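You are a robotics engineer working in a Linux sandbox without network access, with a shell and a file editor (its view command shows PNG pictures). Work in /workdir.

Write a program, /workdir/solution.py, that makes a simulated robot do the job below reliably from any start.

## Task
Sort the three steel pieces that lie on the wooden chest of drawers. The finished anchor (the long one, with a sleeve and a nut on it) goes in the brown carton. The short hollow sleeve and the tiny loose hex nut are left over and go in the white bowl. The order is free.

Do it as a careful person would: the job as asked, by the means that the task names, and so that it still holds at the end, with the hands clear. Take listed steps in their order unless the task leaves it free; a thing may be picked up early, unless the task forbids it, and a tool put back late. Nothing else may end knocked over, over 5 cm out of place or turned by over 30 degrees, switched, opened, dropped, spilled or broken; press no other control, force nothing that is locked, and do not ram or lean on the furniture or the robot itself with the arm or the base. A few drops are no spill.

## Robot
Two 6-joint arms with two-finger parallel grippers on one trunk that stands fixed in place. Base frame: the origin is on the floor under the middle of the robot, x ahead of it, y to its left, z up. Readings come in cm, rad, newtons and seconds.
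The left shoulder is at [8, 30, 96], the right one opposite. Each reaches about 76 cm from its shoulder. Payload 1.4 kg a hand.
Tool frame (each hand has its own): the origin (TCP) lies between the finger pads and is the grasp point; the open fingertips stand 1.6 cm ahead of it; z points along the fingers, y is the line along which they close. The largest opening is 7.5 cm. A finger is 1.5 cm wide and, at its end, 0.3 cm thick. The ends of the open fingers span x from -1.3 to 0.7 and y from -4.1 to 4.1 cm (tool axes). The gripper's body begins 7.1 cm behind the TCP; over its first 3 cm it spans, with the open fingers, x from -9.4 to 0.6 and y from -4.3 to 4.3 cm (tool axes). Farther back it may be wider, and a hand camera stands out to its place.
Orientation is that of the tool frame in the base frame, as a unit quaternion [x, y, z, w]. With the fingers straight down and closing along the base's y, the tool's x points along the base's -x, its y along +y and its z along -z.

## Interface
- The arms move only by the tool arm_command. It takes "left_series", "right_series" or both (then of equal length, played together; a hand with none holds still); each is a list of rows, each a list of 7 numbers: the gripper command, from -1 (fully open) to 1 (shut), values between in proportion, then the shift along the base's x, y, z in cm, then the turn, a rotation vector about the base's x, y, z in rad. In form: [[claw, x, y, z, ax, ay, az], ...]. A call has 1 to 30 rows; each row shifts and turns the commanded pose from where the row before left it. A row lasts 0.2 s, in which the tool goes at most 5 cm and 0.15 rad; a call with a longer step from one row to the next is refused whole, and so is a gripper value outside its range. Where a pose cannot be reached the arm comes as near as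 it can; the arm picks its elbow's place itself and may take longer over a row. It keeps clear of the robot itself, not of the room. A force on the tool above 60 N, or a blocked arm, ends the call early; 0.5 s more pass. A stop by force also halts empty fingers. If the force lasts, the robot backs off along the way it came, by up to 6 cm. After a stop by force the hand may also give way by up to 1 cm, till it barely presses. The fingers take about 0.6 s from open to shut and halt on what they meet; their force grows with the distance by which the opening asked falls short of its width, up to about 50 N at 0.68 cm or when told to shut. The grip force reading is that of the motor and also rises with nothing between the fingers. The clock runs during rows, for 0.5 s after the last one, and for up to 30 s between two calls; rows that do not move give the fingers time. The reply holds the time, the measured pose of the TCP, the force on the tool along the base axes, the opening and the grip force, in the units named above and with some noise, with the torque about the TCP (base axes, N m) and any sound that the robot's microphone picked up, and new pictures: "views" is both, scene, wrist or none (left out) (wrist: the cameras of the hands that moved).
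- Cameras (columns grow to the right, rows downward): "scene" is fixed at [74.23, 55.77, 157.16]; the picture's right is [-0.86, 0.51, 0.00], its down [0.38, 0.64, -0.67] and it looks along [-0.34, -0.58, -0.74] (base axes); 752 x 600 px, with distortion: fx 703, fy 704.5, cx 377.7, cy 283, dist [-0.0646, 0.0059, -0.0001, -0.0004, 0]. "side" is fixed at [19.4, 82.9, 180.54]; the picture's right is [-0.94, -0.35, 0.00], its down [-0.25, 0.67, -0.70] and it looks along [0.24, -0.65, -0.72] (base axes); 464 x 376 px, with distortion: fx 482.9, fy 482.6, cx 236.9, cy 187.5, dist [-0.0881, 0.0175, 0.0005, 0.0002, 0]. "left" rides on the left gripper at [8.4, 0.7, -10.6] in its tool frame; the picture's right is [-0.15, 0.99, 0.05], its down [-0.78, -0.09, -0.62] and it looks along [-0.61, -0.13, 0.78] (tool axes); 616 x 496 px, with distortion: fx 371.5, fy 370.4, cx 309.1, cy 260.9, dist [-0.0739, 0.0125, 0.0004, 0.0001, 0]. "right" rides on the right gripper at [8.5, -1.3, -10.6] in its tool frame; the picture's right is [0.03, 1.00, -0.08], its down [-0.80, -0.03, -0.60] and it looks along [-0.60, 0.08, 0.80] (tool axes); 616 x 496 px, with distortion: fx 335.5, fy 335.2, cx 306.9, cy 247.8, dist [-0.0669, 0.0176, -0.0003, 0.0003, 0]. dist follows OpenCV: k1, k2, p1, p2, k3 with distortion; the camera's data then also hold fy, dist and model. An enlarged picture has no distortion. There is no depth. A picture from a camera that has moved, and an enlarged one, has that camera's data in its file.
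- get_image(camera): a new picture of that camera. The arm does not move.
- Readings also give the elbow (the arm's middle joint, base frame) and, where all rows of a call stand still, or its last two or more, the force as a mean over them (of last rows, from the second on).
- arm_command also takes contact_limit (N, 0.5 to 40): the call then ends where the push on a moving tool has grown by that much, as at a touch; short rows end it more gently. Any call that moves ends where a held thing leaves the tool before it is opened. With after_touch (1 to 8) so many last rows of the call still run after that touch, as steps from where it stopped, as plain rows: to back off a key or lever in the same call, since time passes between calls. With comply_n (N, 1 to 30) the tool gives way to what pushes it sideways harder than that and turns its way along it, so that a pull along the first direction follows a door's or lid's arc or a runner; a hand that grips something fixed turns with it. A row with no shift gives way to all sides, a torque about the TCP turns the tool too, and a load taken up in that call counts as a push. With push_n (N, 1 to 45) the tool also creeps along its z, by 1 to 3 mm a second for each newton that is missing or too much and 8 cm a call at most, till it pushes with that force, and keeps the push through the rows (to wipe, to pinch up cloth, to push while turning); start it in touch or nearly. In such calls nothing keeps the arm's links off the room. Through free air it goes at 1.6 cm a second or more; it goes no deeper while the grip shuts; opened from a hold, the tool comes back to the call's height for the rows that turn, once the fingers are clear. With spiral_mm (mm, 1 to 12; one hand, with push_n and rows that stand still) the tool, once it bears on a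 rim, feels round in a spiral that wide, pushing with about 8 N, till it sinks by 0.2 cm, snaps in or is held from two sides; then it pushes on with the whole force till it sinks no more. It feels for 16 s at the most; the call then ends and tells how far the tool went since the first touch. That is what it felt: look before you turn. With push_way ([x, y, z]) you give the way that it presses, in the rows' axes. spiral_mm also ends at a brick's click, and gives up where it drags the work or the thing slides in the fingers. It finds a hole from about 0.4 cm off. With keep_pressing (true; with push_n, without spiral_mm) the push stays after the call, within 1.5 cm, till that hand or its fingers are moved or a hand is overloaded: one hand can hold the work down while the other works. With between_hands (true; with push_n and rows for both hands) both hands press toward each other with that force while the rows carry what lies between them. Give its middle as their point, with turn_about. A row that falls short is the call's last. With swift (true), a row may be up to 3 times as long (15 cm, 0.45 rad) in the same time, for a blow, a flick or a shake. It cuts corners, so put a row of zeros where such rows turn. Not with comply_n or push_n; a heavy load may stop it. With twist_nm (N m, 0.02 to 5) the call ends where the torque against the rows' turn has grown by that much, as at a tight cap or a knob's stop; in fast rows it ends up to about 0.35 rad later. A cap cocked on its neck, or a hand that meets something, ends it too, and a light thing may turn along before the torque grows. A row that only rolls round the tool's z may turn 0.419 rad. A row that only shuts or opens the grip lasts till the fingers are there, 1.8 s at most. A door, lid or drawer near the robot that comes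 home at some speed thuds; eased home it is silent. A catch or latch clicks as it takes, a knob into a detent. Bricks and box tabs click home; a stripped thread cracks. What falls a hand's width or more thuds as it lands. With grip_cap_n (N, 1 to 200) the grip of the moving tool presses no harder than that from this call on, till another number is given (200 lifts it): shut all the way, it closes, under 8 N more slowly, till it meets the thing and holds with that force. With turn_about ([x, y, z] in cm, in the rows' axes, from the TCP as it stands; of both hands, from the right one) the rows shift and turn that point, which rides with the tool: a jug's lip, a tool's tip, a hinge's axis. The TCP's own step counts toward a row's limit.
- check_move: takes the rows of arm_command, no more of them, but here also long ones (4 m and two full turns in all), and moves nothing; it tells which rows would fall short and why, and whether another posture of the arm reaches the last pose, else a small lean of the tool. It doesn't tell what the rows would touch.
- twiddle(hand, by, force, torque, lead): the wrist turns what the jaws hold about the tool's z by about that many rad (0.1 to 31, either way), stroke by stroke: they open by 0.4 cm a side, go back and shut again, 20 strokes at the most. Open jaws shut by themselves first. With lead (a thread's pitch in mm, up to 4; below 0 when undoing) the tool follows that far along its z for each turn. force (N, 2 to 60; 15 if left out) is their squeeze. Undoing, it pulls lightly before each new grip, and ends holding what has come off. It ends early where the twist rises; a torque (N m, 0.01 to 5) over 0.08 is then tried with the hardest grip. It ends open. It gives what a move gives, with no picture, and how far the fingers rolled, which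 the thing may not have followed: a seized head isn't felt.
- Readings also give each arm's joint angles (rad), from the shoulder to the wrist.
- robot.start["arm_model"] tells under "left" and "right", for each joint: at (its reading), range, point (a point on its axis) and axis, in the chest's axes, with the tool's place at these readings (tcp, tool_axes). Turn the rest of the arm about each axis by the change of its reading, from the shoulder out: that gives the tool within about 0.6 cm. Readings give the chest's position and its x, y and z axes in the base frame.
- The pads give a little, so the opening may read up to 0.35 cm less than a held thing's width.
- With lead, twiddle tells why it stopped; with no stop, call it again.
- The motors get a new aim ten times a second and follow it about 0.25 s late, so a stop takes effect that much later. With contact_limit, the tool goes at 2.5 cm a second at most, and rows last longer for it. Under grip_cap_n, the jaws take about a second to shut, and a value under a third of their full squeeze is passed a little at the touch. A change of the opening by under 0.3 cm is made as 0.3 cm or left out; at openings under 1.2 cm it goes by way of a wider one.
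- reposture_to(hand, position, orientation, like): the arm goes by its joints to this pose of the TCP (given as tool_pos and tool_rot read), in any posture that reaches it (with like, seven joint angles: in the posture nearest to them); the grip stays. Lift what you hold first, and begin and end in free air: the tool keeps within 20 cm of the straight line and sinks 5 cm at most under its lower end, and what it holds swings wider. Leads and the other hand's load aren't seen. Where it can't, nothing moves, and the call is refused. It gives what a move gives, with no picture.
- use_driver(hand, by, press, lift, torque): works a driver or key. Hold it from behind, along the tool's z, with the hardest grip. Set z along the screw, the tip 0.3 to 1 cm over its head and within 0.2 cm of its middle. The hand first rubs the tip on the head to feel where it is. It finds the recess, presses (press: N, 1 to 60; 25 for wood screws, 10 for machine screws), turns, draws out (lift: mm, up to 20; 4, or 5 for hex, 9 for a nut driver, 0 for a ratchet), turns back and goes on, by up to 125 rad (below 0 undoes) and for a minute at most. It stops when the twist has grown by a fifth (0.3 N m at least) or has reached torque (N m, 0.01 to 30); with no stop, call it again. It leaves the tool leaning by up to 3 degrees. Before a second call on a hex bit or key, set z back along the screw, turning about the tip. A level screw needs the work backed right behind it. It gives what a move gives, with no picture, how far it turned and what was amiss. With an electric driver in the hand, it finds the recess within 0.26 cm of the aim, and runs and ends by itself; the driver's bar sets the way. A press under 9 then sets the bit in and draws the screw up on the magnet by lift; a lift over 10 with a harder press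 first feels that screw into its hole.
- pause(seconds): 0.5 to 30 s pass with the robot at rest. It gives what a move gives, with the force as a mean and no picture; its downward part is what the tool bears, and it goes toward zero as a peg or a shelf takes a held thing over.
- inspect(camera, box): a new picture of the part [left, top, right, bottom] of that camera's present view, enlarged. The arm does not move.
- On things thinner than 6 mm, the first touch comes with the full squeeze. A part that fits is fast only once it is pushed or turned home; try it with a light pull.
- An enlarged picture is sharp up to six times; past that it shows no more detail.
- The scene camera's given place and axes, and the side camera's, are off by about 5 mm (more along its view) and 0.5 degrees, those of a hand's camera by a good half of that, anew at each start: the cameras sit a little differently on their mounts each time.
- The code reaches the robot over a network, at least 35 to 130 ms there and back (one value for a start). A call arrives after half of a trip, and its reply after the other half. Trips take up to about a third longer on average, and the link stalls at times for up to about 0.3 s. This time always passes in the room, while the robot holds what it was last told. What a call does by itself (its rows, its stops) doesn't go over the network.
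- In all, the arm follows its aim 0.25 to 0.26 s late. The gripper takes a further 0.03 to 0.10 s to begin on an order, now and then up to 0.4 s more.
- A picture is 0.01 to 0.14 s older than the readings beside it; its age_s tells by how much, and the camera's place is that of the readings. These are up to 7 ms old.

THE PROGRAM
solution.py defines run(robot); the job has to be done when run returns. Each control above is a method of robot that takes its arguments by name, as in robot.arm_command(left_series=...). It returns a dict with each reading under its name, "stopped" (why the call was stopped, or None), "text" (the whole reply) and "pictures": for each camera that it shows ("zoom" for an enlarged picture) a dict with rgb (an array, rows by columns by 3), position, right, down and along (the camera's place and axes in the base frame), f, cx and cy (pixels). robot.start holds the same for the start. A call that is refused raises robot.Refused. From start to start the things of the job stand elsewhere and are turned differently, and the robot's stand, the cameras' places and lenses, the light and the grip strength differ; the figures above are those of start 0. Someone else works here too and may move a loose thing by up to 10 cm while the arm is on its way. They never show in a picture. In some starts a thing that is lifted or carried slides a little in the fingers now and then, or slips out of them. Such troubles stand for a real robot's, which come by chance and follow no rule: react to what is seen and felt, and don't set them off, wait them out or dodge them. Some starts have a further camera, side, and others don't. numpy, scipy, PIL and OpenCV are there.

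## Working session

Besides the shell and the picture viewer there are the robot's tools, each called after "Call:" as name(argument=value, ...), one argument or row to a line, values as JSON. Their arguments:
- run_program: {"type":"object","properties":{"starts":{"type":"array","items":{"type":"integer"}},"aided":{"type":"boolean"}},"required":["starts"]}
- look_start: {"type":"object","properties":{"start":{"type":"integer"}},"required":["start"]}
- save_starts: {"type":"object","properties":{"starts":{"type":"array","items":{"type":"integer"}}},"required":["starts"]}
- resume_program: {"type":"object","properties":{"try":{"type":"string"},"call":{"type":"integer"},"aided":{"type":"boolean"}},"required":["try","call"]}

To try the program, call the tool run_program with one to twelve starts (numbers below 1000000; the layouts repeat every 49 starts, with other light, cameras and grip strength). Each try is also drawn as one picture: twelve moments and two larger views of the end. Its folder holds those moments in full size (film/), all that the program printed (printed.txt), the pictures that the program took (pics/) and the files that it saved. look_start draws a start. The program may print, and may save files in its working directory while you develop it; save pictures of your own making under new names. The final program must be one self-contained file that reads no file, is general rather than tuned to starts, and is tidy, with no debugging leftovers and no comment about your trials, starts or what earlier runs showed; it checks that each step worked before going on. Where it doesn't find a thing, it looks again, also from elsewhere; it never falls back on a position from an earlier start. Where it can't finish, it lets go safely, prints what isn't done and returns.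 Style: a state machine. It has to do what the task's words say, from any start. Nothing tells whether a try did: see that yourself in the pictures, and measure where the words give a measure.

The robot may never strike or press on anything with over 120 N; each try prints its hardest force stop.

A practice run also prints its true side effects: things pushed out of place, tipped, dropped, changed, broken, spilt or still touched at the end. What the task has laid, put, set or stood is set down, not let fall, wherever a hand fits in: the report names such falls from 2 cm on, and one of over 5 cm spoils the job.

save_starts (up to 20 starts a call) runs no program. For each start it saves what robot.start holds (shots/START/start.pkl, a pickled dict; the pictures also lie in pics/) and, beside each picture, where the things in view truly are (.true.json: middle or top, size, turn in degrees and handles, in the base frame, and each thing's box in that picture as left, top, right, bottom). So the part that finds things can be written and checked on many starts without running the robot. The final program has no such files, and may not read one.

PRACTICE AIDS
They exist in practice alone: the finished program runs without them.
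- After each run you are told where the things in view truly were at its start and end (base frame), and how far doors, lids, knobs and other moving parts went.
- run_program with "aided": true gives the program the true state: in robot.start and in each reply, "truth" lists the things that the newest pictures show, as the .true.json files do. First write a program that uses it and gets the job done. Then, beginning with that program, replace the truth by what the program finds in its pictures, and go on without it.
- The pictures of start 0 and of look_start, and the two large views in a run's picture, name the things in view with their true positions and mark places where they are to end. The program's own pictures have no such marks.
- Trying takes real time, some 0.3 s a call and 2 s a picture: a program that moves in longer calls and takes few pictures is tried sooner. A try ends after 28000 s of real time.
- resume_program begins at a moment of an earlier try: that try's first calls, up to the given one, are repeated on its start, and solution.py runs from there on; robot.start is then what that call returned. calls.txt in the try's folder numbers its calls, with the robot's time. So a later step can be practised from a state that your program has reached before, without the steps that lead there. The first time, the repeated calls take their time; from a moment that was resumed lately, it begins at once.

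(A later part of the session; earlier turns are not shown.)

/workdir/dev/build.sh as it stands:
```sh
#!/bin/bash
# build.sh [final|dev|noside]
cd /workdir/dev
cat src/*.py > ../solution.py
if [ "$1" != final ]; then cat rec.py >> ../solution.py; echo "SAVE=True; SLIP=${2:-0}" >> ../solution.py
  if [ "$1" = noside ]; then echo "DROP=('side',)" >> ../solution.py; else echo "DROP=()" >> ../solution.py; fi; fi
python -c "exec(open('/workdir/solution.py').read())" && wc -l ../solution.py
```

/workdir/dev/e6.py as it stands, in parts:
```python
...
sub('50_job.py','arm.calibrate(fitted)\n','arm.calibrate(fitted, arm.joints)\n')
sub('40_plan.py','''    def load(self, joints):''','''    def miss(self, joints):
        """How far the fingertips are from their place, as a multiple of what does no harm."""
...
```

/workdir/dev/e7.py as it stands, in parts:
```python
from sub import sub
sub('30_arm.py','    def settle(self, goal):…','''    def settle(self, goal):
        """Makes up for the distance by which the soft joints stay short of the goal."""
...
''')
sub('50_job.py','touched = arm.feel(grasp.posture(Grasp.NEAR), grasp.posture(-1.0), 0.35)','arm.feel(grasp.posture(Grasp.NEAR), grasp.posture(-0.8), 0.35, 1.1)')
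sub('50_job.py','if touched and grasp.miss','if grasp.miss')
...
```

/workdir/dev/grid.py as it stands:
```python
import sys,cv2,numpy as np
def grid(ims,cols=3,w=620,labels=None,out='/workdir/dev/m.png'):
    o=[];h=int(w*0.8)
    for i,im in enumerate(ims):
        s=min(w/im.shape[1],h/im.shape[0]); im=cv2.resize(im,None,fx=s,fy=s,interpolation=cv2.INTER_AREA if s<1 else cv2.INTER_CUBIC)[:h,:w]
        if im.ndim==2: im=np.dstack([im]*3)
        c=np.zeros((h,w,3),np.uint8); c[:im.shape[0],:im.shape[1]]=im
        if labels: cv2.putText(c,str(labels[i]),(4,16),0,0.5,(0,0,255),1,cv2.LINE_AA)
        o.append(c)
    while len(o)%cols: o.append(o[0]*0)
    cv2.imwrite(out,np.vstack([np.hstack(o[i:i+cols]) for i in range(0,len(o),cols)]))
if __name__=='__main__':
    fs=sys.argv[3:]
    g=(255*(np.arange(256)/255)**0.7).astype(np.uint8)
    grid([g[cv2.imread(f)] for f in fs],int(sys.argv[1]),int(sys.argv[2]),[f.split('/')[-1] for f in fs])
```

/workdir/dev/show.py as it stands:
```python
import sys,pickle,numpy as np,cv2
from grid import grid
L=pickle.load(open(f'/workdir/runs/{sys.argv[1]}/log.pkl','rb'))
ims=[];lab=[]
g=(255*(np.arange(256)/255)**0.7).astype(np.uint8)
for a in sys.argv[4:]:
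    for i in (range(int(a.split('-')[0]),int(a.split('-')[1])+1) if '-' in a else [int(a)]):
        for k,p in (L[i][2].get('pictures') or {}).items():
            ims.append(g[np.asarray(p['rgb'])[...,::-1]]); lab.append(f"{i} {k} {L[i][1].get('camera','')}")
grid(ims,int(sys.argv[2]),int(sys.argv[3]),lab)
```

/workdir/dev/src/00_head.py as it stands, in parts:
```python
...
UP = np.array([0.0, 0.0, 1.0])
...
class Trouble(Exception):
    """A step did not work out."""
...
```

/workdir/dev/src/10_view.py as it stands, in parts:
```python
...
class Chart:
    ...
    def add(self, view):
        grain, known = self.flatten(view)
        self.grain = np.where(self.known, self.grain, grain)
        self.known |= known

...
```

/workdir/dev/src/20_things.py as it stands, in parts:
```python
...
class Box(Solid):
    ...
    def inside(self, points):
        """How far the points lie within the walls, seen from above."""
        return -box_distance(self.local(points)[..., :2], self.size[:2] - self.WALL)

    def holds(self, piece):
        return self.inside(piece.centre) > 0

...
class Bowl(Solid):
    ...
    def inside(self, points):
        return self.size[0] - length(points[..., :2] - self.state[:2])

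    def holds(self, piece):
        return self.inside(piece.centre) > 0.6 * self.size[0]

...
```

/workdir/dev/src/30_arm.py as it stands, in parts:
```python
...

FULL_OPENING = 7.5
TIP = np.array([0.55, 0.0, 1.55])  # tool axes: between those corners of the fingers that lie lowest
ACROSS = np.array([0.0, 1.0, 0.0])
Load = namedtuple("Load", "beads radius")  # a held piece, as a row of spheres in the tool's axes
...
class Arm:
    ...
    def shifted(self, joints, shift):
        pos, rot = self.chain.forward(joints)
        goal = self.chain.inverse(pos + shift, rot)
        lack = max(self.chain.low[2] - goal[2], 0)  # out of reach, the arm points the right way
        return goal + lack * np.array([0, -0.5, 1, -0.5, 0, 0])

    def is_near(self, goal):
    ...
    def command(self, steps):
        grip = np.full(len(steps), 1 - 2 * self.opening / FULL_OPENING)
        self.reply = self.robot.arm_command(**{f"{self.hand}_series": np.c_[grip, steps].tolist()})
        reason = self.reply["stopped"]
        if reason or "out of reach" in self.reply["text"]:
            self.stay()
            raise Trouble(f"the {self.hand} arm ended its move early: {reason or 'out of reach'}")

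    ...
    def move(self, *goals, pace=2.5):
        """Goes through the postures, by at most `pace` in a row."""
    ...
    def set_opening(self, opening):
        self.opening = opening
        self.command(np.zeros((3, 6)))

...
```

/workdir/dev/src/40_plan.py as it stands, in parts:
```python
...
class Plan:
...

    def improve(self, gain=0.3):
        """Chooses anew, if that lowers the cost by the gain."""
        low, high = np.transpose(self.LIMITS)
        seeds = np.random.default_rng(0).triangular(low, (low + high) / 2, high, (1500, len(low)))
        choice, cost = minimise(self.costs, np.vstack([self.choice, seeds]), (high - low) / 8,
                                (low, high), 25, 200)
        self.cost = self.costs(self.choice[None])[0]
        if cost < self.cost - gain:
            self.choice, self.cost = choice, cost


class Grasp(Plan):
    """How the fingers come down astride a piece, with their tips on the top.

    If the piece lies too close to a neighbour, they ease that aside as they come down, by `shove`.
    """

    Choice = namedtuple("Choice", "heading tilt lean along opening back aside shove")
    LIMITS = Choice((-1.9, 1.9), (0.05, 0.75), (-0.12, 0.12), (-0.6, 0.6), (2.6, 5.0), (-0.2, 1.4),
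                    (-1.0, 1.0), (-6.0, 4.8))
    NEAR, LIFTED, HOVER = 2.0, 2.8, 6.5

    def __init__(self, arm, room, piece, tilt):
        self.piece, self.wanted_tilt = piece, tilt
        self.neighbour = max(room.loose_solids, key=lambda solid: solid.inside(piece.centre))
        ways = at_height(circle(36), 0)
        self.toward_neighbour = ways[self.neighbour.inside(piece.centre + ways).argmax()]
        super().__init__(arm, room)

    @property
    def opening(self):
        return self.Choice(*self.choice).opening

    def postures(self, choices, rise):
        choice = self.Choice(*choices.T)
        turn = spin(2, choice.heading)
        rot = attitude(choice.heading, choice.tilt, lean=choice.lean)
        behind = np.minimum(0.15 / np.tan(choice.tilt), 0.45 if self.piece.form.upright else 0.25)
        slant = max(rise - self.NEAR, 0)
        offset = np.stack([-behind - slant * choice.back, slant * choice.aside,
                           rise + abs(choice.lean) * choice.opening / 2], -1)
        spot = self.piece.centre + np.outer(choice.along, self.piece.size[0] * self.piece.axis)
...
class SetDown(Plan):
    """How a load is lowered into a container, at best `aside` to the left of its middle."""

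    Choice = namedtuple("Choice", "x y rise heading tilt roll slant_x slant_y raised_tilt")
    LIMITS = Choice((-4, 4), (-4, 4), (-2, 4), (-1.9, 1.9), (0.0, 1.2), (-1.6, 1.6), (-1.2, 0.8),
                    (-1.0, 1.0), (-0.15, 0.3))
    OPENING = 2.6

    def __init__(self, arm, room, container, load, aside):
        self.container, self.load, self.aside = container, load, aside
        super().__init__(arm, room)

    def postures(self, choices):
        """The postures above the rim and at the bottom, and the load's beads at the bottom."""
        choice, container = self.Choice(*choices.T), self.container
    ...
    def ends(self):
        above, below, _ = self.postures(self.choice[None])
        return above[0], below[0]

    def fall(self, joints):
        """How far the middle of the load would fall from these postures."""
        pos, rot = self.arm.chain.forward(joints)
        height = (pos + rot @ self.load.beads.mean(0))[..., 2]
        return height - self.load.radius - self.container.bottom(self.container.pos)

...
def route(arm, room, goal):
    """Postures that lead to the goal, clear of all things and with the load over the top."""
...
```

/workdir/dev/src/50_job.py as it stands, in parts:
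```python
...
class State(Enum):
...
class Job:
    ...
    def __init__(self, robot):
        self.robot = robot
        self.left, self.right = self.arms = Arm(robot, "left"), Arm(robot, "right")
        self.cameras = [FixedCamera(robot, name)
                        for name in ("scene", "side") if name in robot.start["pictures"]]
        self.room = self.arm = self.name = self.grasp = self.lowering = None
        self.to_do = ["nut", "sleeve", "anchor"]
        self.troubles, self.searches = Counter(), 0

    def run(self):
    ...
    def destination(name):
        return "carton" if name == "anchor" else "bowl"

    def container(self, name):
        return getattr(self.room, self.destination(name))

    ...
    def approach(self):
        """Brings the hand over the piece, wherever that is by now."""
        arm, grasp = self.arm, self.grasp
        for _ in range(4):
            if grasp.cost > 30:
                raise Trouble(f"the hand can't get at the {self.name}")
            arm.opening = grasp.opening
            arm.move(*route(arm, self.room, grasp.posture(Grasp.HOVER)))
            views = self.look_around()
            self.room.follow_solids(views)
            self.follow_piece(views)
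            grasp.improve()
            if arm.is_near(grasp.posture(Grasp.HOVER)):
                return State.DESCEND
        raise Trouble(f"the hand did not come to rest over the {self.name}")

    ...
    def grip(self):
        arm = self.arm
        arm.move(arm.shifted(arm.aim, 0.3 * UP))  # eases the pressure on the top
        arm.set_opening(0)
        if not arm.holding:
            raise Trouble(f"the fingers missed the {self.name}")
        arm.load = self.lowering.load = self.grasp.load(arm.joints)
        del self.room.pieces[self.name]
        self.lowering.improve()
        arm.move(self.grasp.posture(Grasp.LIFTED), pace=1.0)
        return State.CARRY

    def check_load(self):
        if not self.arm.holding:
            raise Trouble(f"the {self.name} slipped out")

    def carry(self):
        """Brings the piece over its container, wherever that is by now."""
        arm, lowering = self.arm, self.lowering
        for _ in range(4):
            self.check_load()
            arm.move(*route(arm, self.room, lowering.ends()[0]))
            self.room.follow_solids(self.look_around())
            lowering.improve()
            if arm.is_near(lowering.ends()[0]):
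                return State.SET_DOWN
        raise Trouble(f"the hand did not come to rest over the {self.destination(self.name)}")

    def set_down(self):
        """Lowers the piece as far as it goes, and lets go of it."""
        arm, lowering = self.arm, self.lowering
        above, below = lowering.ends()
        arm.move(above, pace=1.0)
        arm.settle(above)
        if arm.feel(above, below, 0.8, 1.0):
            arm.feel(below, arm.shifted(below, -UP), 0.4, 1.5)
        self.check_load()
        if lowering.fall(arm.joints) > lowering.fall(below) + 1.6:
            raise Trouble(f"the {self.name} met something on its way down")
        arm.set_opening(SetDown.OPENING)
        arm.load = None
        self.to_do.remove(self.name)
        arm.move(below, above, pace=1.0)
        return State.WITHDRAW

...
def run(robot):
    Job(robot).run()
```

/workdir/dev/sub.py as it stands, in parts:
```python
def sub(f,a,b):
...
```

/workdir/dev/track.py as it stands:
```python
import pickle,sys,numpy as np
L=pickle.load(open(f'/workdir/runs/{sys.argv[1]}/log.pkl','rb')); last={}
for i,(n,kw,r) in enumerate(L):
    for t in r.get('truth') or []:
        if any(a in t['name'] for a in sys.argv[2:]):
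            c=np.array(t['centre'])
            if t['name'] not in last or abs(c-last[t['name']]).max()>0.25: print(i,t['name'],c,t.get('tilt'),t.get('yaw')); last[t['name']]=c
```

```bash
cd /workdir/dev && cat > e.py <<'E'
from sub import sub
sub('30_arm.py','''FULL_OPENING = 7.5
''','''FULL_OPENING = 7.5
SQUEEZE = 18  # newtons
''')
sub('30_arm.py','''        self.reply = self.robot.arm_command(**{f"{self.hand}_series": np.c_[grip, steps].tolist()})
''','''        series = {f"{self.hand}_series": np.c_[grip, steps].tolist()}
        self.reply = self.robot.arm_command(**series, grip_cap_n=SQUEEZE)
''')
sub('30_arm.py','''        return goal + lack * np.array([0, -0.5, 1, -0.5, 0, 0])
''','''        goal += lack * np.array([0, -0.5, 1, -0.5, 0, 0])
        return goal.clip(self.chain.low, self.chain.high)
''')
sub('50_job.py','''            if self.container(name).holds(piece):…                self.room.pieces[name] = piece''','''            holders = [solid for solid in self.room.loose_solids if solid.holds(piece)]
            if self.container(name) in holders:
                self.to_do = [other for other in self.to_do if other != name]
            elif not holders and (name in self.to_do or piece.support > 1):
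''')
sub('50_job.py','''        self.troubles, self.searches = Counter(), 0
''','''        self.troubles, self.searches, self.fresh_hold = Counter(), 0, False
''')
sub('50_job.py','''        del self.room.pieces[self.name]
''','''        self.fresh_hold = True
        del self.room.pieces[self.name]
''')
sub('50_job.py','''            self.check_load()
            arm.move(*route(''','''            self.check_load()
            if not lowering.feasible:
                raise Trouble(f"the hand can't get into the {lowering.container.name}")
            arm.move(*route(''')
sub('50_job.py','over the {self.destination(self.name)}','over the {lowering.container.name}')
sub('50_job.py','if grasp.cost > 30:','if not grasp.feasible:')
sub('40_plan.py','''    def improve(''','''    @property
    def feasible(self):
        return self.cost < self.MOST_COST

    def improve(''')
sub('40_plan.py','''    NEAR, LIFTED''','''    MOST_COST = 30
    NEAR, LIFTED''')
sub('40_plan.py','''    OPENING = 2.6''','''    MOST_COST = 120
    OPENING = 2.6''')
sub('50_job.py','''> lowering.fall(below) + 1.6:
            raise Trouble(f"the {self.name} met something on its way down")''','''> min(lowering.fall(below) + 1.6, 4.8):
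            raise Trouble(f"the {self.name} did not get low enough")''')
sub('50_job.py','''        arm = self.arm
        if not arm.holding:
            arm.load = None…def run(robot''','''        arm = self.arm
        in_container = self.lowering.container.inside(arm.tip) > 1
        if not arm.holding:
            if arm.load is not None and in_container:
                self.to_do.remove(self.name)  # CHOOSE takes it up again if it lies outside
            arm.load = None
            arm.set_opening(max(arm.opening, SetDown.OPENING))
        if in_container and self.lowering.feasible:
            arm.move(self.lowering.ends()[0], pace=1.0)
        else:
            arm.move(arm.shifted(arm.joints, 2.5 * UP), pace=1.0)
        if not arm.holding:
            return State.WITHDRAW
        once_more, self.fresh_hold = self.fresh_hold, False
        return State.CARRY if once_more else State.PUT_BACK


''')
sub('50_job.py','''        in_container = self.lowering.container.inside(arm.tip) > 1
''','''        in_container = arm.load is not None and self.lowering.container.inside(arm.tip) > 1
''')
sub('50_job.py','if arm.load is not None and in_container:','if in_container:')
sub('/workdir/dev/rec.py','''                (k,rows),=kw.items();…                kw={k:rows};''','''                k,rows=list(kw.items())[0]; _SL.add(_ST[1]); n=int(_RNG.integers(1,len(rows)+1))
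                rows=[list(x) for x in rows[:n+1]]+[[0.4,0,0,0,0,0,0]]*2+[[1,0,0,0,0,0,0]]*3
                for x in rows[n-1:-5]: x[0]=0.4
''')
E
python e.py; ./build.sh dev 0; python t_plan.py 7 25 32 36 | sed 's/G.*far/far/' | cut -c1-80; rm -f ../runs/010*/log.pkl
```

```text
1503 ../solution.py
7 nu far63 S 0.9 fall0.8 hd25 t42 r-0 e0.20 [] 
7 sl far63 S 1.5 fall1.0 hd23 t44 r-1 e0.20 [bo1.2] 
7 an far69 S 7.2 fall3.1 hd3 t56 r-10 e0.20 [] 
25 nu far72 S 108.5 fall0.9 hd29 t41 r-41 e-0.52 [bo0.4] 
25 sl far72 S 116.4 fall1.1 hd40 t34 r-90 e-0.50 [bo0.6] 
25 an far70 S 8.5 fall3.4 hd-19 t58 r15 e0.20 [] 
32 nu far69 S 4.8 fall2.4 hd16 t55 r-1 e0.20 [bo1.2] 
32 sl far69 S 5.7 fall2.7 hd18 t56 r0 e0.20 [] 
32 an far68 S 6.3 fall2.8 hd-6 t57 r1 e0.20 [ca0.9] 
36 nu far65 S 0.9 fall0.5 hd12 t48 r1 e0.21 [] 
36 sl far65 S 1.3 fall0.9 hd9 t48 r-0 e0.22 [] 
36 an far63 S 1.7 fall1.0 hd-33 t43 r5 e0.20 [] 
```

Call:
run_program(
  starts=[76,77,78,79,80,81,82,83,84,85,98,105],
  aided=true,
)

```text
start 76: the program ran to its end; ended at 221 s after 161 calls; force stops 0; side effects: none; picture: runs/012_start76/film.png
truly, at the start (base frame, cm): finished anchor middle [50.0, 12.4, 83.6], turned -97.0 degrees; packing carton middle [61.6, 6.6, 85.4], turned -165.0 degrees; anchor sleeve middle [47.7, -24.0, 83.5], turned -97.0 degrees; cereal bowl middle [60.7, -11.4, 86.3], turned -101.0 degrees; hex nut middle [45.0, -15.1, 83.2], turned 145.0 degrees; parts bin middle [62.5, 27.5, 88.7], turned -87.0 degrees; desk lamp middle [64.1, -36.5, 104.8], turned -117.0 degrees; desk lamp switch middle [68.3, -43.6, 85.0], slid to -0.0 (shut 0.0, open 0.2); top chest drawer middle [57.6, -3.9, 70.5], slid to 0.0 (shut 0.0, open 35.7); sponge middle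 [74.9, 9.5, 84.5]; desk lamp cord middle [81.6, -23.6, 86.6]
truly, at the end (base frame, cm): finished anchor middle [61.2, 6.2, 83.9], turned -97.0 degrees; packing carton middle [61.6, 6.6, 85.4], turned -165.0 degrees; anchor sleeve middle [62.5, -12.5, 84.3], turned -70.0 degrees; cereal bowl middle [61.6, -11.2, 86.3], turned -101.0 degrees; hex nut middle [61.7, -10.5, 84.0], turned 144.0 degrees; parts bin middle [62.5, 27.5, 88.7], turned -87.0 degrees; desk lamp middle [64.1, -36.5, 104.8], turned -117.0 degrees
truly, parts that move: desk lamp switch slides from 0 (shut) to 2 (open) mm: -0 at the start, -0 to -0 on the way, -0 at the end; top chest drawer slides from 0 (shut) to 357 (open) mm: 0 at the start, 0 to 0 on the way, 0 at the end; second chest drawer slides from 0 (shut) to 357 (open) mm: 0 at the start, 0 to 0 on the way, 0 at the end
Done: the anchor is in the carton, the sleeve and the nut are in the bowl.
cpu 54

start 77: the program ran to its end; ended at 237 s after 169 calls; force stops 0; side effects: none; picture: runs/012_start77/film.png
truly, at the start (base frame, cm): finished anchor middle [48.4, 12.6, 89.3], turned -94.0 degrees; packing carton middle [67.0, 16.3, 91.4], turned 1.0 degrees; anchor sleeve middle [47.9, -26.7, 89.2], turned -94.0 degrees; cereal bowl middle [57.9, -9.8, 92.2], turned 140.0 degrees; hex nut middle [42.1, -22.0, 88.9], turned -26.0 degrees; parts bin middle [62.4, 32.4, 95.4], turned -93.0 degrees; top chest drawer middle [57.5, -4.5, 75.2], slid to 0.0 (shut 0.0, open 38.5); desk lamp middle [66.3, -39.3, 112.2], turned -114.0 degrees; desk lamp switch middle [71.1, -46.7, 90.9], slid to -0.0 (shut 0.0, open 0.2)
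truly, at the end (base frame, cm): finished anchor middle [67.0, 15.8, 89.7], turned -110.0 degrees; packing carton middle [67.0, 16.3, 91.4], turned 1.0 degrees; anchor sleeve middle [58.2, -10.9, 90.1], turned -68.0 degrees; cereal bowl middle [58.1, -9.6, 92.2], turned 140.0 degrees; hex nut middle [57.6, -8.3, 89.8], turned -33.0 degrees; parts bin middle [62.4, 32.4, 95.4], turned -93.0 degrees; desk lamp middle [66.3, -39.3, 112.2], turned -114.0 degrees
truly, parts that move: top chest drawer slides from 0 (shut) to 385 (open) mm: 0 at the start, 0 to 0 on the way, 0 at the end; desk lamp switch slides from 0 (shut) to 2 (open) mm: -0 at the start, -0 to -0 on the way, -0 at the end; second chest drawer slides from 0 (shut) to 385 (open) mm: 0 at the start, 0 to 0 on the way, 0 at the end
Done: the anchor is in the carton, the sleeve and the nut are in the bowl.
cpu 52

start 78: the program ran to its end; ended at 229 s after 167 calls; force stops 0; side effects: none; picture: runs/012_start78/film.png
truly, at the start (base frame, cm): finished anchor middle [43.5, 20.6, 84.2], turned -87.0 degrees; packing carton middle [63.6, 10.5, 86.0], turned 88.0 degrees; anchor sleeve middle [47.6, -16.2, 84.1], turned -87.0 degrees; cereal bowl middle [56.3, -5.9, 86.7], turned -69.0 degrees; hex nut middle [44.5, -10.6, 83.9], turned 106.0 degrees; parts bin middle [52.0, 38.0, 89.3], turned -73.0 degrees; desk lamp middle [66.3, -25.9, 105.7], turned -107.0 degrees; desk lamp switch middle [71.7, -32.3, 85.7], slid to -0.0 (shut 0.0, open 0.2); top chest drawer middle [54.0, 5.6, 71.0], slid to 0.0 (shut 0.0, open 36.3); sponge middle [72.2, 23.5, 85.1]; mug middle [73.3, 38.3, 88.5], turned -88.0 degrees
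truly, at the end (base frame, cm): finished anchor middle [64.2, 11.1, 84.6], turned -158.0 degrees; packing carton middle [63.6, 10.5, 86.0], turned 88.0 degrees; anchor sleeve middle [50.9, -6.8, 84.9], turned -66.0 degrees; cereal bowl middle [50.5, -5.9, 86.7], turned -71.0 degrees; hex nut middle [49.7, -4.8, 84.6], turned 78.0 degrees; parts bin middle [52.0, 38.0, 89.3], turned -73.0 degrees; desk lamp middle [66.3, -25.9, 105.7], turned -107.0 degrees
truly, parts that move: desk lamp switch slides from 0 (shut) to 2 (open) mm: -0 at the start, -0 to -0 on the way, -0 at the end; top chest drawer slides from 0 (shut) to 363 (open) mm: 0 at the start, 0 to 0 on the way, 0 at the end; second chest drawer slides from 0 (shut) to 363 (open) mm: 0 at the start, 0 to 0 on the way, 0 at the end
Done: the anchor is in the carton, the sleeve and the nut are in the bowl.
cpu 56

start 79: the program ran to its end; ended at 483 s after 403 calls; force stops 0; side effects: none; picture: runs/012_start79/film.png
truly, at the start (base frame, cm): finished anchor middle [48.7, 8.2, 92.3], turned -93.0 degrees; packing carton middle [64.3, 3.7, 94.4], turned -101.0 degrees; anchor sleeve middle [48.4, -32.5, 92.1], turned -93.0 degrees; cereal bowl middle [63.5, -14.1, 95.1], turned 176.0 degrees; hex nut middle [46.3, -21.5, 91.9], turned -11.0 degrees; parts bin middle [59.3, 23.7, 98.0], turned -72.0 degrees; top chest drawer middle [58.3, -9.5, 77.7], slid to 0.0 (shut 0.0, open 39.9)
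truly, at the end (base frame, cm): finished anchor middle [64.6, 4.3, 92.7], turned 102.0 degrees; packing carton middle [64.0, 3.2, 94.4], turned -99.0 degrees; anchor sleeve middle [64.4, -15.3, 93.0], turned -74.0 degrees; cereal bowl middle [63.8, -13.9, 95.1], turned 176.0 degrees; parts bin middle [59.3, 23.7, 98.0], turned -72.0 degrees
truly, parts that move: top chest drawer slides from 0 (shut) to 399 (open) mm: 0 at the start, 0 to 0 on the way, 0 at the end; desk lamp switch slides from 0 (shut) to 2 (open) mm: -0 at the start, -0 to -0 on the way, -0 at the end; second chest drawer slides from 0 (shut) to 399 (open) mm: 0 at the start, 0 to 0 on the way, 0 at the end
GRIP: the fingers missed the nut
GRIP: the fingers missed the nut
GRIP: the fingers missed the nut
GRIP: the fingers missed the nut
Done: the anchor is in the carton, the sleeve and the nut are in the bowl.
cpu 102

start 80: the program ran to its end; ended at 259 s after 183 calls; force stops 0; side effects: none; picture: runs/012_start80/film.png
truly, at the start (base frame, cm): finished anchor middle [48.7, 20.0, 90.5], turned -87.0 degrees; packing carton middle [49.8, 9.6, 92.5], turned -100.0 degrees; anchor sleeve middle [52.6, -19.3, 90.4], turned -87.0 degrees; cereal bowl middle [65.1, -0.9, 93.3], turned 9.0 degrees; hex nut middle [44.8, -14.4, 90.1], turned 170.0 degrees; parts bin middle [60.7, 35.2, 95.9], turned -75.0 degrees; top chest drawer middle [59.7, 3.9, 76.3], slid to 0.0 (shut 0.0, open 38.7)
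truly, at the end (base frame, cm): finished anchor middle [50.5, 10.4, 90.9], turned -169.0 degrees; packing carton middle [50.1, 9.5, 92.5], turned -100.0 degrees; anchor sleeve middle [66.7, -1.0, 91.2], turned -61.0 degrees; cereal bowl middle [65.1, -0.9, 93.3], turned 9.0 degrees; hex nut middle [64.6, -0.4, 90.9], turned 148.0 degrees; parts bin middle [60.7, 35.2, 95.9], turned -75.0 degrees
truly, parts that move: top chest drawer slides from 0 (shut) to 387 (open) mm: 0 at the start, 0 to 0 on the way, 0 at the end; desk lamp switch slides from 0 (shut) to 2 (open) mm: -0 at the start, -0 to -0 on the way, -0 at the end; second chest drawer slides from 0 (shut) to 387 (open) mm: 0 at the start, 0 to 0 on the way, 0 at the end
Done: the anchor is in the carton, the sleeve and the nut are in the bowl.
cpu 58

start 81: the program ran to its end; ended at 226 s after 165 calls; force stops 0; side effects: none; picture: runs/012_start81/film.png
truly, at the start (base frame, cm): finished anchor middle [50.4, 18.1, 91.8], turned -86.0 degrees; packing carton middle [71.2, 10.7, 93.8], turned -159.0 degrees; anchor sleeve middle [55.4, -22.3, 91.7], turned -86.0 degrees; cereal bowl middle [71.4, -8.8, 94.5], turned 168.0 degrees; hex nut middle [49.7, -17.6, 91.4], turned -146.0 degrees; parts bin middle [56.8, 38.6, 97.4], turned -84.0 degrees; top chest drawer middle [62.2, 1.8, 77.2], slid to 0.0 (shut 0.0, open 39.9); desk lamp switch middle [82.1, -39.6, 93.4], slid to -0.0 (shut 0.0, open 0.2); desk lamp middle [76.1, -32.6, 115.4], turned -106.0 degrees
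truly, at the end (base frame, cm): finished anchor middle [69.5, 9.9, 92.2], turned -94.0 degrees; packing carton middle [68.8, 10.6, 93.8], turned -165.0 degrees; anchor sleeve middle [71.5, -9.5, 92.5], turned -58.0 degrees; cereal bowl middle [70.6, -8.7, 94.5], turned 166.0 degrees; hex nut middle [72.5, -7.2, 92.2], turned -22.0 degrees; parts bin middle [56.8, 38.6, 97.4], turned -84.0 degrees
truly, parts that move: top chest drawer slides from 0 (shut) to 399 (open) mm: 0 at the start, 0 to 0 on the way, 0 at the end; desk lamp switch slides from 0 (shut) to 2 (open) mm: -0 at the start, -0 to -0 on the way, -0 at the end; second chest drawer slides from 0 (shut) to 399 (open) mm: 0 at the start, 0 to 0 on the way, 0 at the end
Done: the anchor is in the carton, the sleeve and the nut are in the bowl.
cpu 52

start 82: the program ran to its end; ended at 236 s after 172 calls; force stops 0; side effects: none; picture: runs/012_start82/film.png
truly, at the start (base frame, cm): finished anchor middle [49.1, 8.4, 83.3], turned -97.0 degrees; packing carton middle [63.4, 1.1, 85.3], turned 4.0 degrees; anchor sleeve middle [46.8, -28.5, 83.2], turned -97.0 degrees; cereal bowl middle [52.5, -11.5, 86.2], turned -43.0 degrees; hex nut middle [40.7, -25.3, 82.9], turned -13.0 degrees; parts bin middle [60.0, 23.2, 88.7], turned -87.0 degrees; desk lamp middle [63.4, -41.2, 104.8], turned -117.0 degrees; top chest drawer middle [56.8, -8.1, 70.1], slid to 0.0 (shut 0.0, open 36.2); desk lamp switch middle [67.7, -48.4, 84.8], slid to -0.0 (shut 0.0, open 0.2); desk lamp cord middle [81.1, -28.0, 86.4]
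truly, at the end (base frame, cm): finished anchor middle [64.1, 0.5, 83.7], turned -106.0 degrees; packing carton middle [63.9, 0.7, 85.3], turned 4.0 degrees; anchor sleeve middle [53.3, -12.9, 84.1], turned -68.0 degrees; cereal bowl middle [52.8, -11.9, 86.2], turned -43.0 degrees; hex nut middle [51.2, -10.2, 83.8], turned 5.0 degrees; parts bin middle [60.0, 23.2, 88.7], turned -87.0 degrees
truly, parts that move: top chest drawer slides from 0 (shut) to 362 (open) mm: 0 at the start, 0 to 0 on the way, 0 at the end; desk lamp switch slides from 0 (shut) to 2 (open) mm: -0 at the start, -0 to -0 on the way, -0 at the end; second chest drawer slides from 0 (shut) to 362 (open) mm: 0 at the start, 0 to 0 on the way, 0 at the end
Done: the anchor is in the carton, the sleeve and the nut are in the bowl.
cpu 51

start 83: the program ran to its end; ended at 224 s after 165 calls; force stops 0; side effects: none; picture: runs/012_start83/film.png
truly, at the start (base frame, cm): finished anchor middle [45.4, 17.0, 90.3], turned -84.0 degrees; packing carton middle [59.9, 16.3, 92.3], turned 153.0 degrees; anchor sleeve middle [51.5, -21.8, 90.2], turned -84.0 degrees; cereal bowl middle [64.1, -5.4, 93.0], turned 133.0 degrees; hex nut middle [50.9, -13.6, 89.9], turned -7.0 degrees; parts bin middle [52.2, 37.2, 95.8], turned -93.0 degrees; top chest drawer middle [57.3, 1.6, 76.2], slid to 0.0 (shut 0.0, open 38.6); sponge middle [73.8, 23.3, 91.3]
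truly, at the end (base frame, cm): finished anchor middle [60.2, 16.9, 90.7], turned -106.0 degrees; packing carton middle [59.9, 16.3, 92.3], turned 153.0 degrees; anchor sleeve middle [64.8, -6.8, 91.0], turned -66.0 degrees; cereal bowl middle [64.4, -5.3, 93.0], turned 133.0 degrees; hex nut middle [63.7, -4.0, 90.7], turned -2.0 degrees; parts bin middle [52.2, 37.2, 95.8], turned -93.0 degrees
truly, parts that move: top chest drawer slides from 0 (shut) to 386 (open) mm: 0 at the start, 0 to 0 on the way, 0 at the end; desk lamp switch slides from 0 (shut) to 2 (open) mm: -0 at the start, -0 to -0 on the way, -0 at the end; second chest drawer slides from 0 (shut) to 386 (open) mm: 0 at the start, 0 to 0 on the way, 0 at the end
Done: the anchor is in the carton, the sleeve and the nut are in the bowl.
cpu 51

start 84: the program ran to its end; ended at 226 s after 167 calls; force stops 0; side effects: none; picture: runs/012_start84/film.png
truly, at the start (base frame, cm): finished anchor middle [43.8, 16.0, 83.6], turned -89.0 degrees; packing carton middle [61.1, 13.6, 85.6], turned 131.0 degrees; anchor sleeve middle [46.1, -20.8, 83.5], turned -89.0 degrees; cereal bowl middle [55.9, -1.6, 86.4], turned -170.0 degrees; hex nut middle [38.4, -13.9, 83.3], turned 124.0 degrees; parts bin middle [53.4, 32.3, 88.7], turned -98.0 degrees; desk lamp middle [64.2, -31.3, 105.0], turned -109.0 degrees; desk lamp switch middle [69.3, -37.8, 85.1], slid to -0.0 (shut 0.0, open 0.2); top chest drawer middle [53.6, 0.6, 70.5], slid to 0.0 (shut 0.0, open 36.1); desk lamp cord middle [80.0, -16.0, 86.8]; mug middle [72.9, 30.7, 87.8], turned -125.0 degrees; sponge middle [72.6, 16.3, 84.6]
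truly, at the end (base frame, cm): finished anchor middle [61.5, 14.0, 84.0], turned -122.0 degrees; packing carton middle [61.6, 14.2, 85.6], turned 131.0 degrees; anchor sleeve middle [56.7, -1.7, 84.3], turned -58.0 degrees; cereal bowl middle [55.9, -1.3, 86.4], turned -169.0 degrees; hex nut middle [55.8, 0.8, 84.1], turned 131.0 degrees; parts bin middle [53.4, 32.3, 88.7], turned -98.0 degrees; desk lamp middle [64.2, -31.3, 105.0], turned -109.0 degrees
truly, parts that move: desk lamp switch slides from 0 (shut) to 2 (open) mm: -0 at the start, -0 to -0 on the way, -0 at the end; top chest drawer slides from 0 (shut) to 361 (open) mm: 0 at the start, 0 to 0 on the way, 0 at the end; second chest drawer slides from 0 (shut) to 361 (open) mm: 0 at the start, 0 to 0 on the way, 0 at the end
Done: the anchor is in the carton, the sleeve and the nut are in the bowl.
cpu 50

start 85: the program ran to its end; ended at 216 s after 160 calls; force stops 0; side effects: none; picture: runs/012_start85/film.png
truly, at the start (base frame, cm): finished anchor middle [49.5, 10.5, 92.8], turned -95.0 degrees; packing carton middle [63.4, 3.9, 95.0], turned 133.0 degrees; anchor sleeve middle [48.0, -30.4, 92.7], turned -95.0 degrees; cereal bowl middle [69.1, -16.1, 95.9], turned -165.0 degrees; hex nut middle [49.7, -22.0, 92.4], turned 89.0 degrees; parts bin middle [63.1, 26.4, 99.1], turned -52.0 degrees; top chest drawer middle [58.6, -7.6, 78.1], slid to 0.0 (shut 0.0, open 40.2)
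truly, at the end (base frame, cm): finished anchor middle [63.8, 4.8, 93.2], turned -131.0 degrees; packing carton middle [63.4, 3.9, 95.0], turned 133.0 degrees; anchor sleeve middle [69.6, -16.3, 93.6], turned -66.0 degrees; cereal bowl middle [69.5, -16.0, 95.9], turned -165.0 degrees; hex nut middle [69.5, -14.0, 93.3], turned 93.0 degrees; parts bin middle [63.1, 26.4, 99.1], turned -52.0 degrees
truly, parts that move: top chest drawer slides from 0 (shut) to 402 (open) mm: 0 at the start, 0 to 0 on the way, 0 at the end; desk lamp switch slides from 0 (shut) to 2 (open) mm: -0 at the start, -0 to -0 on the way, -0 at the end; second chest drawer slides from 0 (shut) to 402 (open) mm: 0 at the start, 0 to 0 on the way, 0 at the end
Done: the anchor is in the carton, the sleeve and the nut are in the bowl.
cpu 51

start 98: the program ran to its end; ended at 312 s after 250 calls; force stops 0; side effects: none; picture: runs/012_start98/film.png
truly, at the start (base frame, cm): finished anchor middle [50.0, 23.0, 83.8], turned -84.0 degrees; packing carton middle [65.0, 23.4, 85.8], turned 87.0 degrees; anchor sleeve middle [56.0, -13.4, 83.7], turned -84.0 degrees; cereal bowl middle [64.3, 0.3, 86.2], turned 180.0 degrees; hex nut middle [50.0, -11.2, 83.5], turned 177.0 degrees; parts bin middle [55.8, 37.5, 89.7], turned -63.0 degrees; desk lamp middle [75.1, -22.1, 105.3], turned -104.0 degrees; desk lamp switch middle [80.8, -28.2, 85.3], slid to -0.0 (shut 0.0, open 0.2); top chest drawer middle [61.3, 8.6, 70.6], slid to 0.0 (shut 0.0, open 36.2)
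truly, at the end (base frame, cm): finished anchor middle [65.0, 23.4, 84.2], turned -57.0 degrees; packing carton middle [64.5, 23.5, 85.8], turned 87.0 degrees; anchor sleeve middle [65.2, 1.1, 85.0], turned -64.0 degrees; cereal bowl middle [64.3, 0.3, 86.2], turned -180.0 degrees; hex nut middle [65.6, 1.2, 84.2], turned 174.0 degrees; parts bin middle [55.8, 37.5, 89.7], turned -63.0 degrees
truly, parts that move: desk lamp switch slides from 0 (shut) to 2 (open) mm: -0 at the start, -0 to -0 on the way, -0 at the end; top chest drawer slides from 0 (shut) to 362 (open) mm: 0 at the start, 0 to 0 on the way, 0 at the end; second chest drawer slides from 0 (shut) to 362 (open) mm: 0 at the start, 0 to 0 on the way, 0 at the end
DESCEND: the anchor is not between the fingers
DESCEND: the anchor is not between the fingers
Done: the anchor is in the carton, the sleeve and the nut are in the bowl.
cpu 87

start 105: the program ran to its end; ended at 233 s after 167 calls; force stops 0; side effects: none; picture: runs/012_start105/film.png
truly, at the start (base frame, cm): finished anchor middle [57.1, 20.8, 93.2], turned -86.0 degrees; packing carton middle [74.6, 24.8, 95.3], turned 20.0 degrees; anchor sleeve middle [61.8, -19.8, 93.0], turned -86.0 degrees; cereal bowl middle [62.9, -3.7, 96.2], turned 104.0 degrees; hex nut middle [53.1, -11.1, 92.8], turned 135.0 degrees; parts bin middle [68.7, 42.0, 99.3], turned -86.0 degrees; top chest drawer middle [68.8, 4.3, 78.5], slid to 0.0 (shut 0.0, open 40.1)
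truly, at the end (base frame, cm): finished anchor middle [74.9, 22.3, 93.6], turned -82.0 degrees; packing carton middle [74.5, 24.9, 95.3], turned 19.0 degrees; anchor sleeve middle [63.7, -4.7, 93.9], turned -65.0 degrees; cereal bowl middle [62.7, -4.1, 96.2], turned 107.0 degrees; hex nut middle [62.8, -1.9, 93.6], turned 129.0 degrees; parts bin middle [68.7, 42.0, 99.3], turned -86.0 degrees
truly, parts that move: top chest drawer slides from 0 (shut) to 401 (open) mm: 0 at the start, 0 to 0 on the way, 0 at the end; second chest drawer slides from 0 (shut) to 401 (open) mm: 0 at the start, 0 to 0 on the way, 0 at the end; desk lamp switch slides from 0 (shut) to 2 (open) mm: -0 at the start, -0 to -0 on the way, -0 at the end
Done: the anchor is in the carton, the sleeve and the nut are in the bowl.
cpu 49
```

```bash
cd /workdir/dev; sed -i 's/MOST_COST = 120/MOST_COST = 50/' src/40_plan.py; awk '/^==/{p=($3=="nut"&&($2=="DESCEND"||$2=="GRIP"))} p' ../runs/012_start79/trace.txt | grep "==\|miss\|opening\|feel\|FAIL" | cut -c1-125; grep -m1 "plan Grasp" ../runs/012_start79/trace.txt; grep " eye\| h " ../runs/012_start79/trace.txt; python track.py 012_start79 nut | head -12; python show.py 012_start79 3 560 $(grep "GRIP nut" ../runs/012_start79/trace.txt | awk '{print $5-1}' | head -3)
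```

```text
== DESCEND nut call 26 t=None
 feel False calls 29 36 tip [ 46.57 -26.41  90.45] goal [ 46.55 -26.4   88.98] lag [  0.  34.  36. -53.  -3.  -4.] w 3.92
 miss 1.27 [-0.11  0.02  0.63]
 feel False calls 40 49 tip [ 46.65 -26.39  90.47] goal [ 46.54 -26.4   88.98] lag [ -2.  36.  29. -35.  -4.  -9.] w 3.92
 miss 1.28 [ 0.   -0.02  0.64]
== GRIP nut call 51 t=None
 opening 0 0.0 42.2
== DESCEND nut call 177 t=None
 feel False calls 180 188 tip [ 45.51 -26.86  90.4 ] goal [ 45.22 -26.95  88.98] lag [ 6. 42. 20. -6. -1.  1.] w 3.88
 miss 1.25 [0.29 0.13 0.63]
 feel False calls 193 203 tip [ 45.34 -26.9   90.43] goal [ 45.22 -26.95  88.98] lag [ -2.  39.  28. -30.  -8.   6.] w 3.88
 miss 1.26 [ 0.12 -0.01  0.63]
== GRIP nut call 205 t=None
 opening 0 0.0 14.0
== DESCEND nut call 220 t=None
 feel False calls 223 231 tip [ 44.88 -27.33  90.45] goal [ 44.75 -27.36  88.98] lag [  6.  43.  25. -31.   4.   1.] w 3.88
 miss 1.29 [0.03 0.05 0.64]
 feel False calls 235 244 tip [ 44.93 -27.42  90.48] goal [ 44.76 -27.37  88.98] lag [  4.  41.  25. -28.  -2.   7.] w 3.88
 miss 1.3 [ 0.1  -0.04  0.65]
 feel False calls 249 259 tip [ 44.9  -27.36  90.43] goal [ 44.75 -27.36  88.98] lag [  1.  43.  23. -23.  -4.  -3.] w 3.88
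 miss 1.29 [ 0.12 -0.04  0.65]
== GRIP nut call 261 t=None
 opening 0 0.0 42.2
== DESCEND nut call 276 t=None
 feel False calls 279 286 tip [ 44.58 -27.55  90.46] goal [ 44.35 -27.54  88.98] lag [  5.  39.  25. -30.  -5.   3.] w 3.88
 miss 1.29 [0.2  0.05 0.65]
 feel False calls 291 301 tip [ 44.34 -27.58  90.39] goal [ 44.34 -27.54  88.98] lag [  5.  42.  24. -36.   2.   5.] w 3.88
 miss 1.32 [ 0.01 -0.15  0.66]
 feel False calls 306 315 tip [ 44.28 -27.54  90.41] goal [ 44.32 -27.54  88.98] lag [  5.  39.  32. -53.  -5.  -0.] w 3.88
 miss 1.31 [-0.08 -0.02  0.66]
== GRIP nut call 317 t=None
 opening 0 0.0 25.4
== DESCEND nut call 332 t=None
 feel False calls 335 343 tip [ 38.83 -28.47  90.45] goal [ 38.82 -28.44  88.98] lag [  6.  47.  35. -49.  -0.  -0.] w 3.88
 miss 1.4 [0.08 0.16 0.7 ]
 feel False calls 347 356 tip [ 38.88 -28.46  90.43] goal [ 38.82 -28.46  88.98] lag [  3.  47.  30. -44.  -4.   5.] w 3.88
 miss 1.38 [ 0.22 -0.12  0.69]
 feel False calls 361 370 tip [ 38.91 -28.4   90.5 ] goal [ 38.83 -28.45  88.98] lag [  3.  40.  30. -39. -11.   1.] w 3.88
 miss 1.37 [0.21 0.07 0.68]
== GRIP nut call 372 t=None
 opening 0 1.29 15.2
 plan Grasp right [ 0.2   0.41  0.   -0.    4.    0.6  -0.   -2.17] 0.0
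 eye right [-0.09  0.16  0.22]
 eye left [-0.08  0.04 -0.04]
 h 89.78 front 41.0 [ 1.   -0.05] 
0 hex nut [ 46.3 -21.5  91.9] 0 -11.0
52 hex nut [ 45.1 -22.   91.9] 0 -37.0
206 hex nut [ 44.8 -22.4  91.9] 0 -23.0
262 hex nut [ 44.3 -22.6  91.9] 0 -8.0
318 hex nut [ 39.5 -23.4  91.9] 0 -51.0
374 hex nut [ 38.3 -23.6  93.1] 3 -50.0
375 hex nut [ 61.9 -13.4 101.7] 21 -49.0
381 hex nut [ 61.8 -13.1 101.1] 21 -48.0
382 hex nut [ 61.8 -13.  101.6] 21 -47.0
384 hex nut [ 62.3 -12.9 100.4] 21 -47.0
385 hex nut [ 62.4 -12.8 100. ] 21 -47.0
386 hex nut [ 62.8 -12.7  99.3] 20 -47.0
```

View /workdir/dev/m.png

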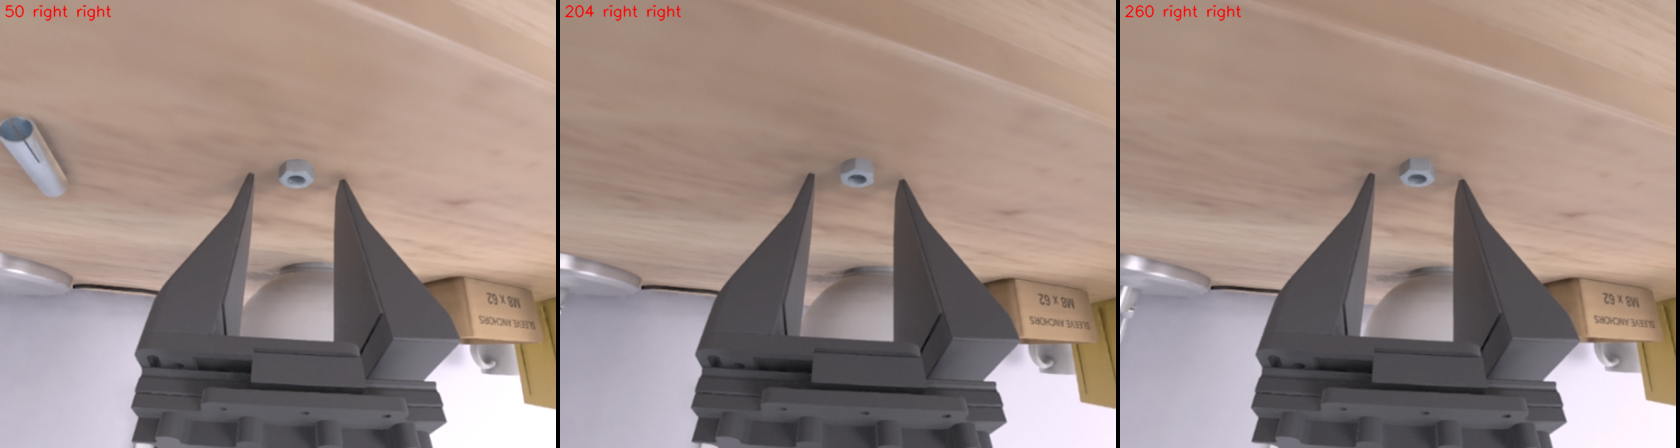

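```bash
cd /workdir/dev; awk '/^==/{p=($3=="anchor"&&($2=="DESCEND"||$2=="GRIP"||$2=="APPROACH"))} p' ../runs/012_start98/trace.txt | grep -v "cal right" | sed 's/ lag .*//; s/ rot .*//' | cut -c1-105 | head -24; python track.py 012_start98 finished bin | head -6; python show.py 012_start98 3 500 $(awk '/^==/{p=($3=="anchor"&&$2=="DESCEND")} p' ../runs/012_start98/trace.txt | grep -o "^ \[[0-9]*" | tr -d ' [' | uniq | head -3)
```

```text
== APPROACH anchor call 125 t=None
 [126] cal left tip [48.23 21.11 92.39] d [-0.28  0.45  0.7 ]
 seen anchor [50.53 23.84  0.23  0.91] 1.51
 plan Grasp left [ 0.4   0.75  0.12 -0.6   3.35  0.83 -0.35 -0.9 ] 4.83
 [131] cal left tip [46.12 20.64 90.98] d [0.19 0.13 0.05]
 seen anchor [50.54 23.8   0.23  0.93] 1.54
 plan Grasp left [ 0.4   0.75  0.12 -0.6   3.35  0.83 -0.35 -0.9 ] 4.67
== DESCEND anchor call 135 t=None
 [137] reg [68, 68] 
 [137] cal left tip [48.65 23.02 86.91] d [-0.15 -0.25  0.26]
 seen anchor [51.41 24.12  0.21  0.9 ] 0.58
 [140] cal left tip [49.6  23.59 86.63] d [-0.04 -0.12 -0.03]
 seen anchor [50.55 23.74  0.22  0.96] 0.84
 [143] reg [66, 67] 
 [143] cal left tip [48.68 23.42 86.5 ] d [ 0.07  0.17 -0.02]
 seen anchor [51.32 24.04  0.22  0.92] 0.60
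 [146] reg [63, 64] 
 [146] cal left tip [49.71 23.3  86.68] d [ 0.05 -0.25  0.  ]
 seen anchor [50.55 23.7   0.23  0.96] 0.86
== APPROACH anchor call 155 t=None
 [156] cal left tip [48.01 21.11 92.19] d [-0.27  0.48  0.63]
 seen anchor [50.56 23.82  0.22  0.92] 1.59
 plan Grasp left [ 0.4   0.68  0.12  0.21  3.7   0.76 -0.48 -0.09] 5.81
 [161] cal left tip [48.64 20.68 90.82] d [0.04 0.12 0.01]
0 finished anchor [50.  23.  83.8] 88 -84.0
0 parts bin [55.8 37.5 89.7] 0 -63.0
224 finished anchor [48.3 22.6 85.6] 90 -74.0
225 finished anchor [63.3 25.3 91.7] 92 -46.0
230 finished anchor [64.5 24.5 90.7] 84 -70.0
231 finished anchor [64.6 24.6 91.6] 83 -72.0
```

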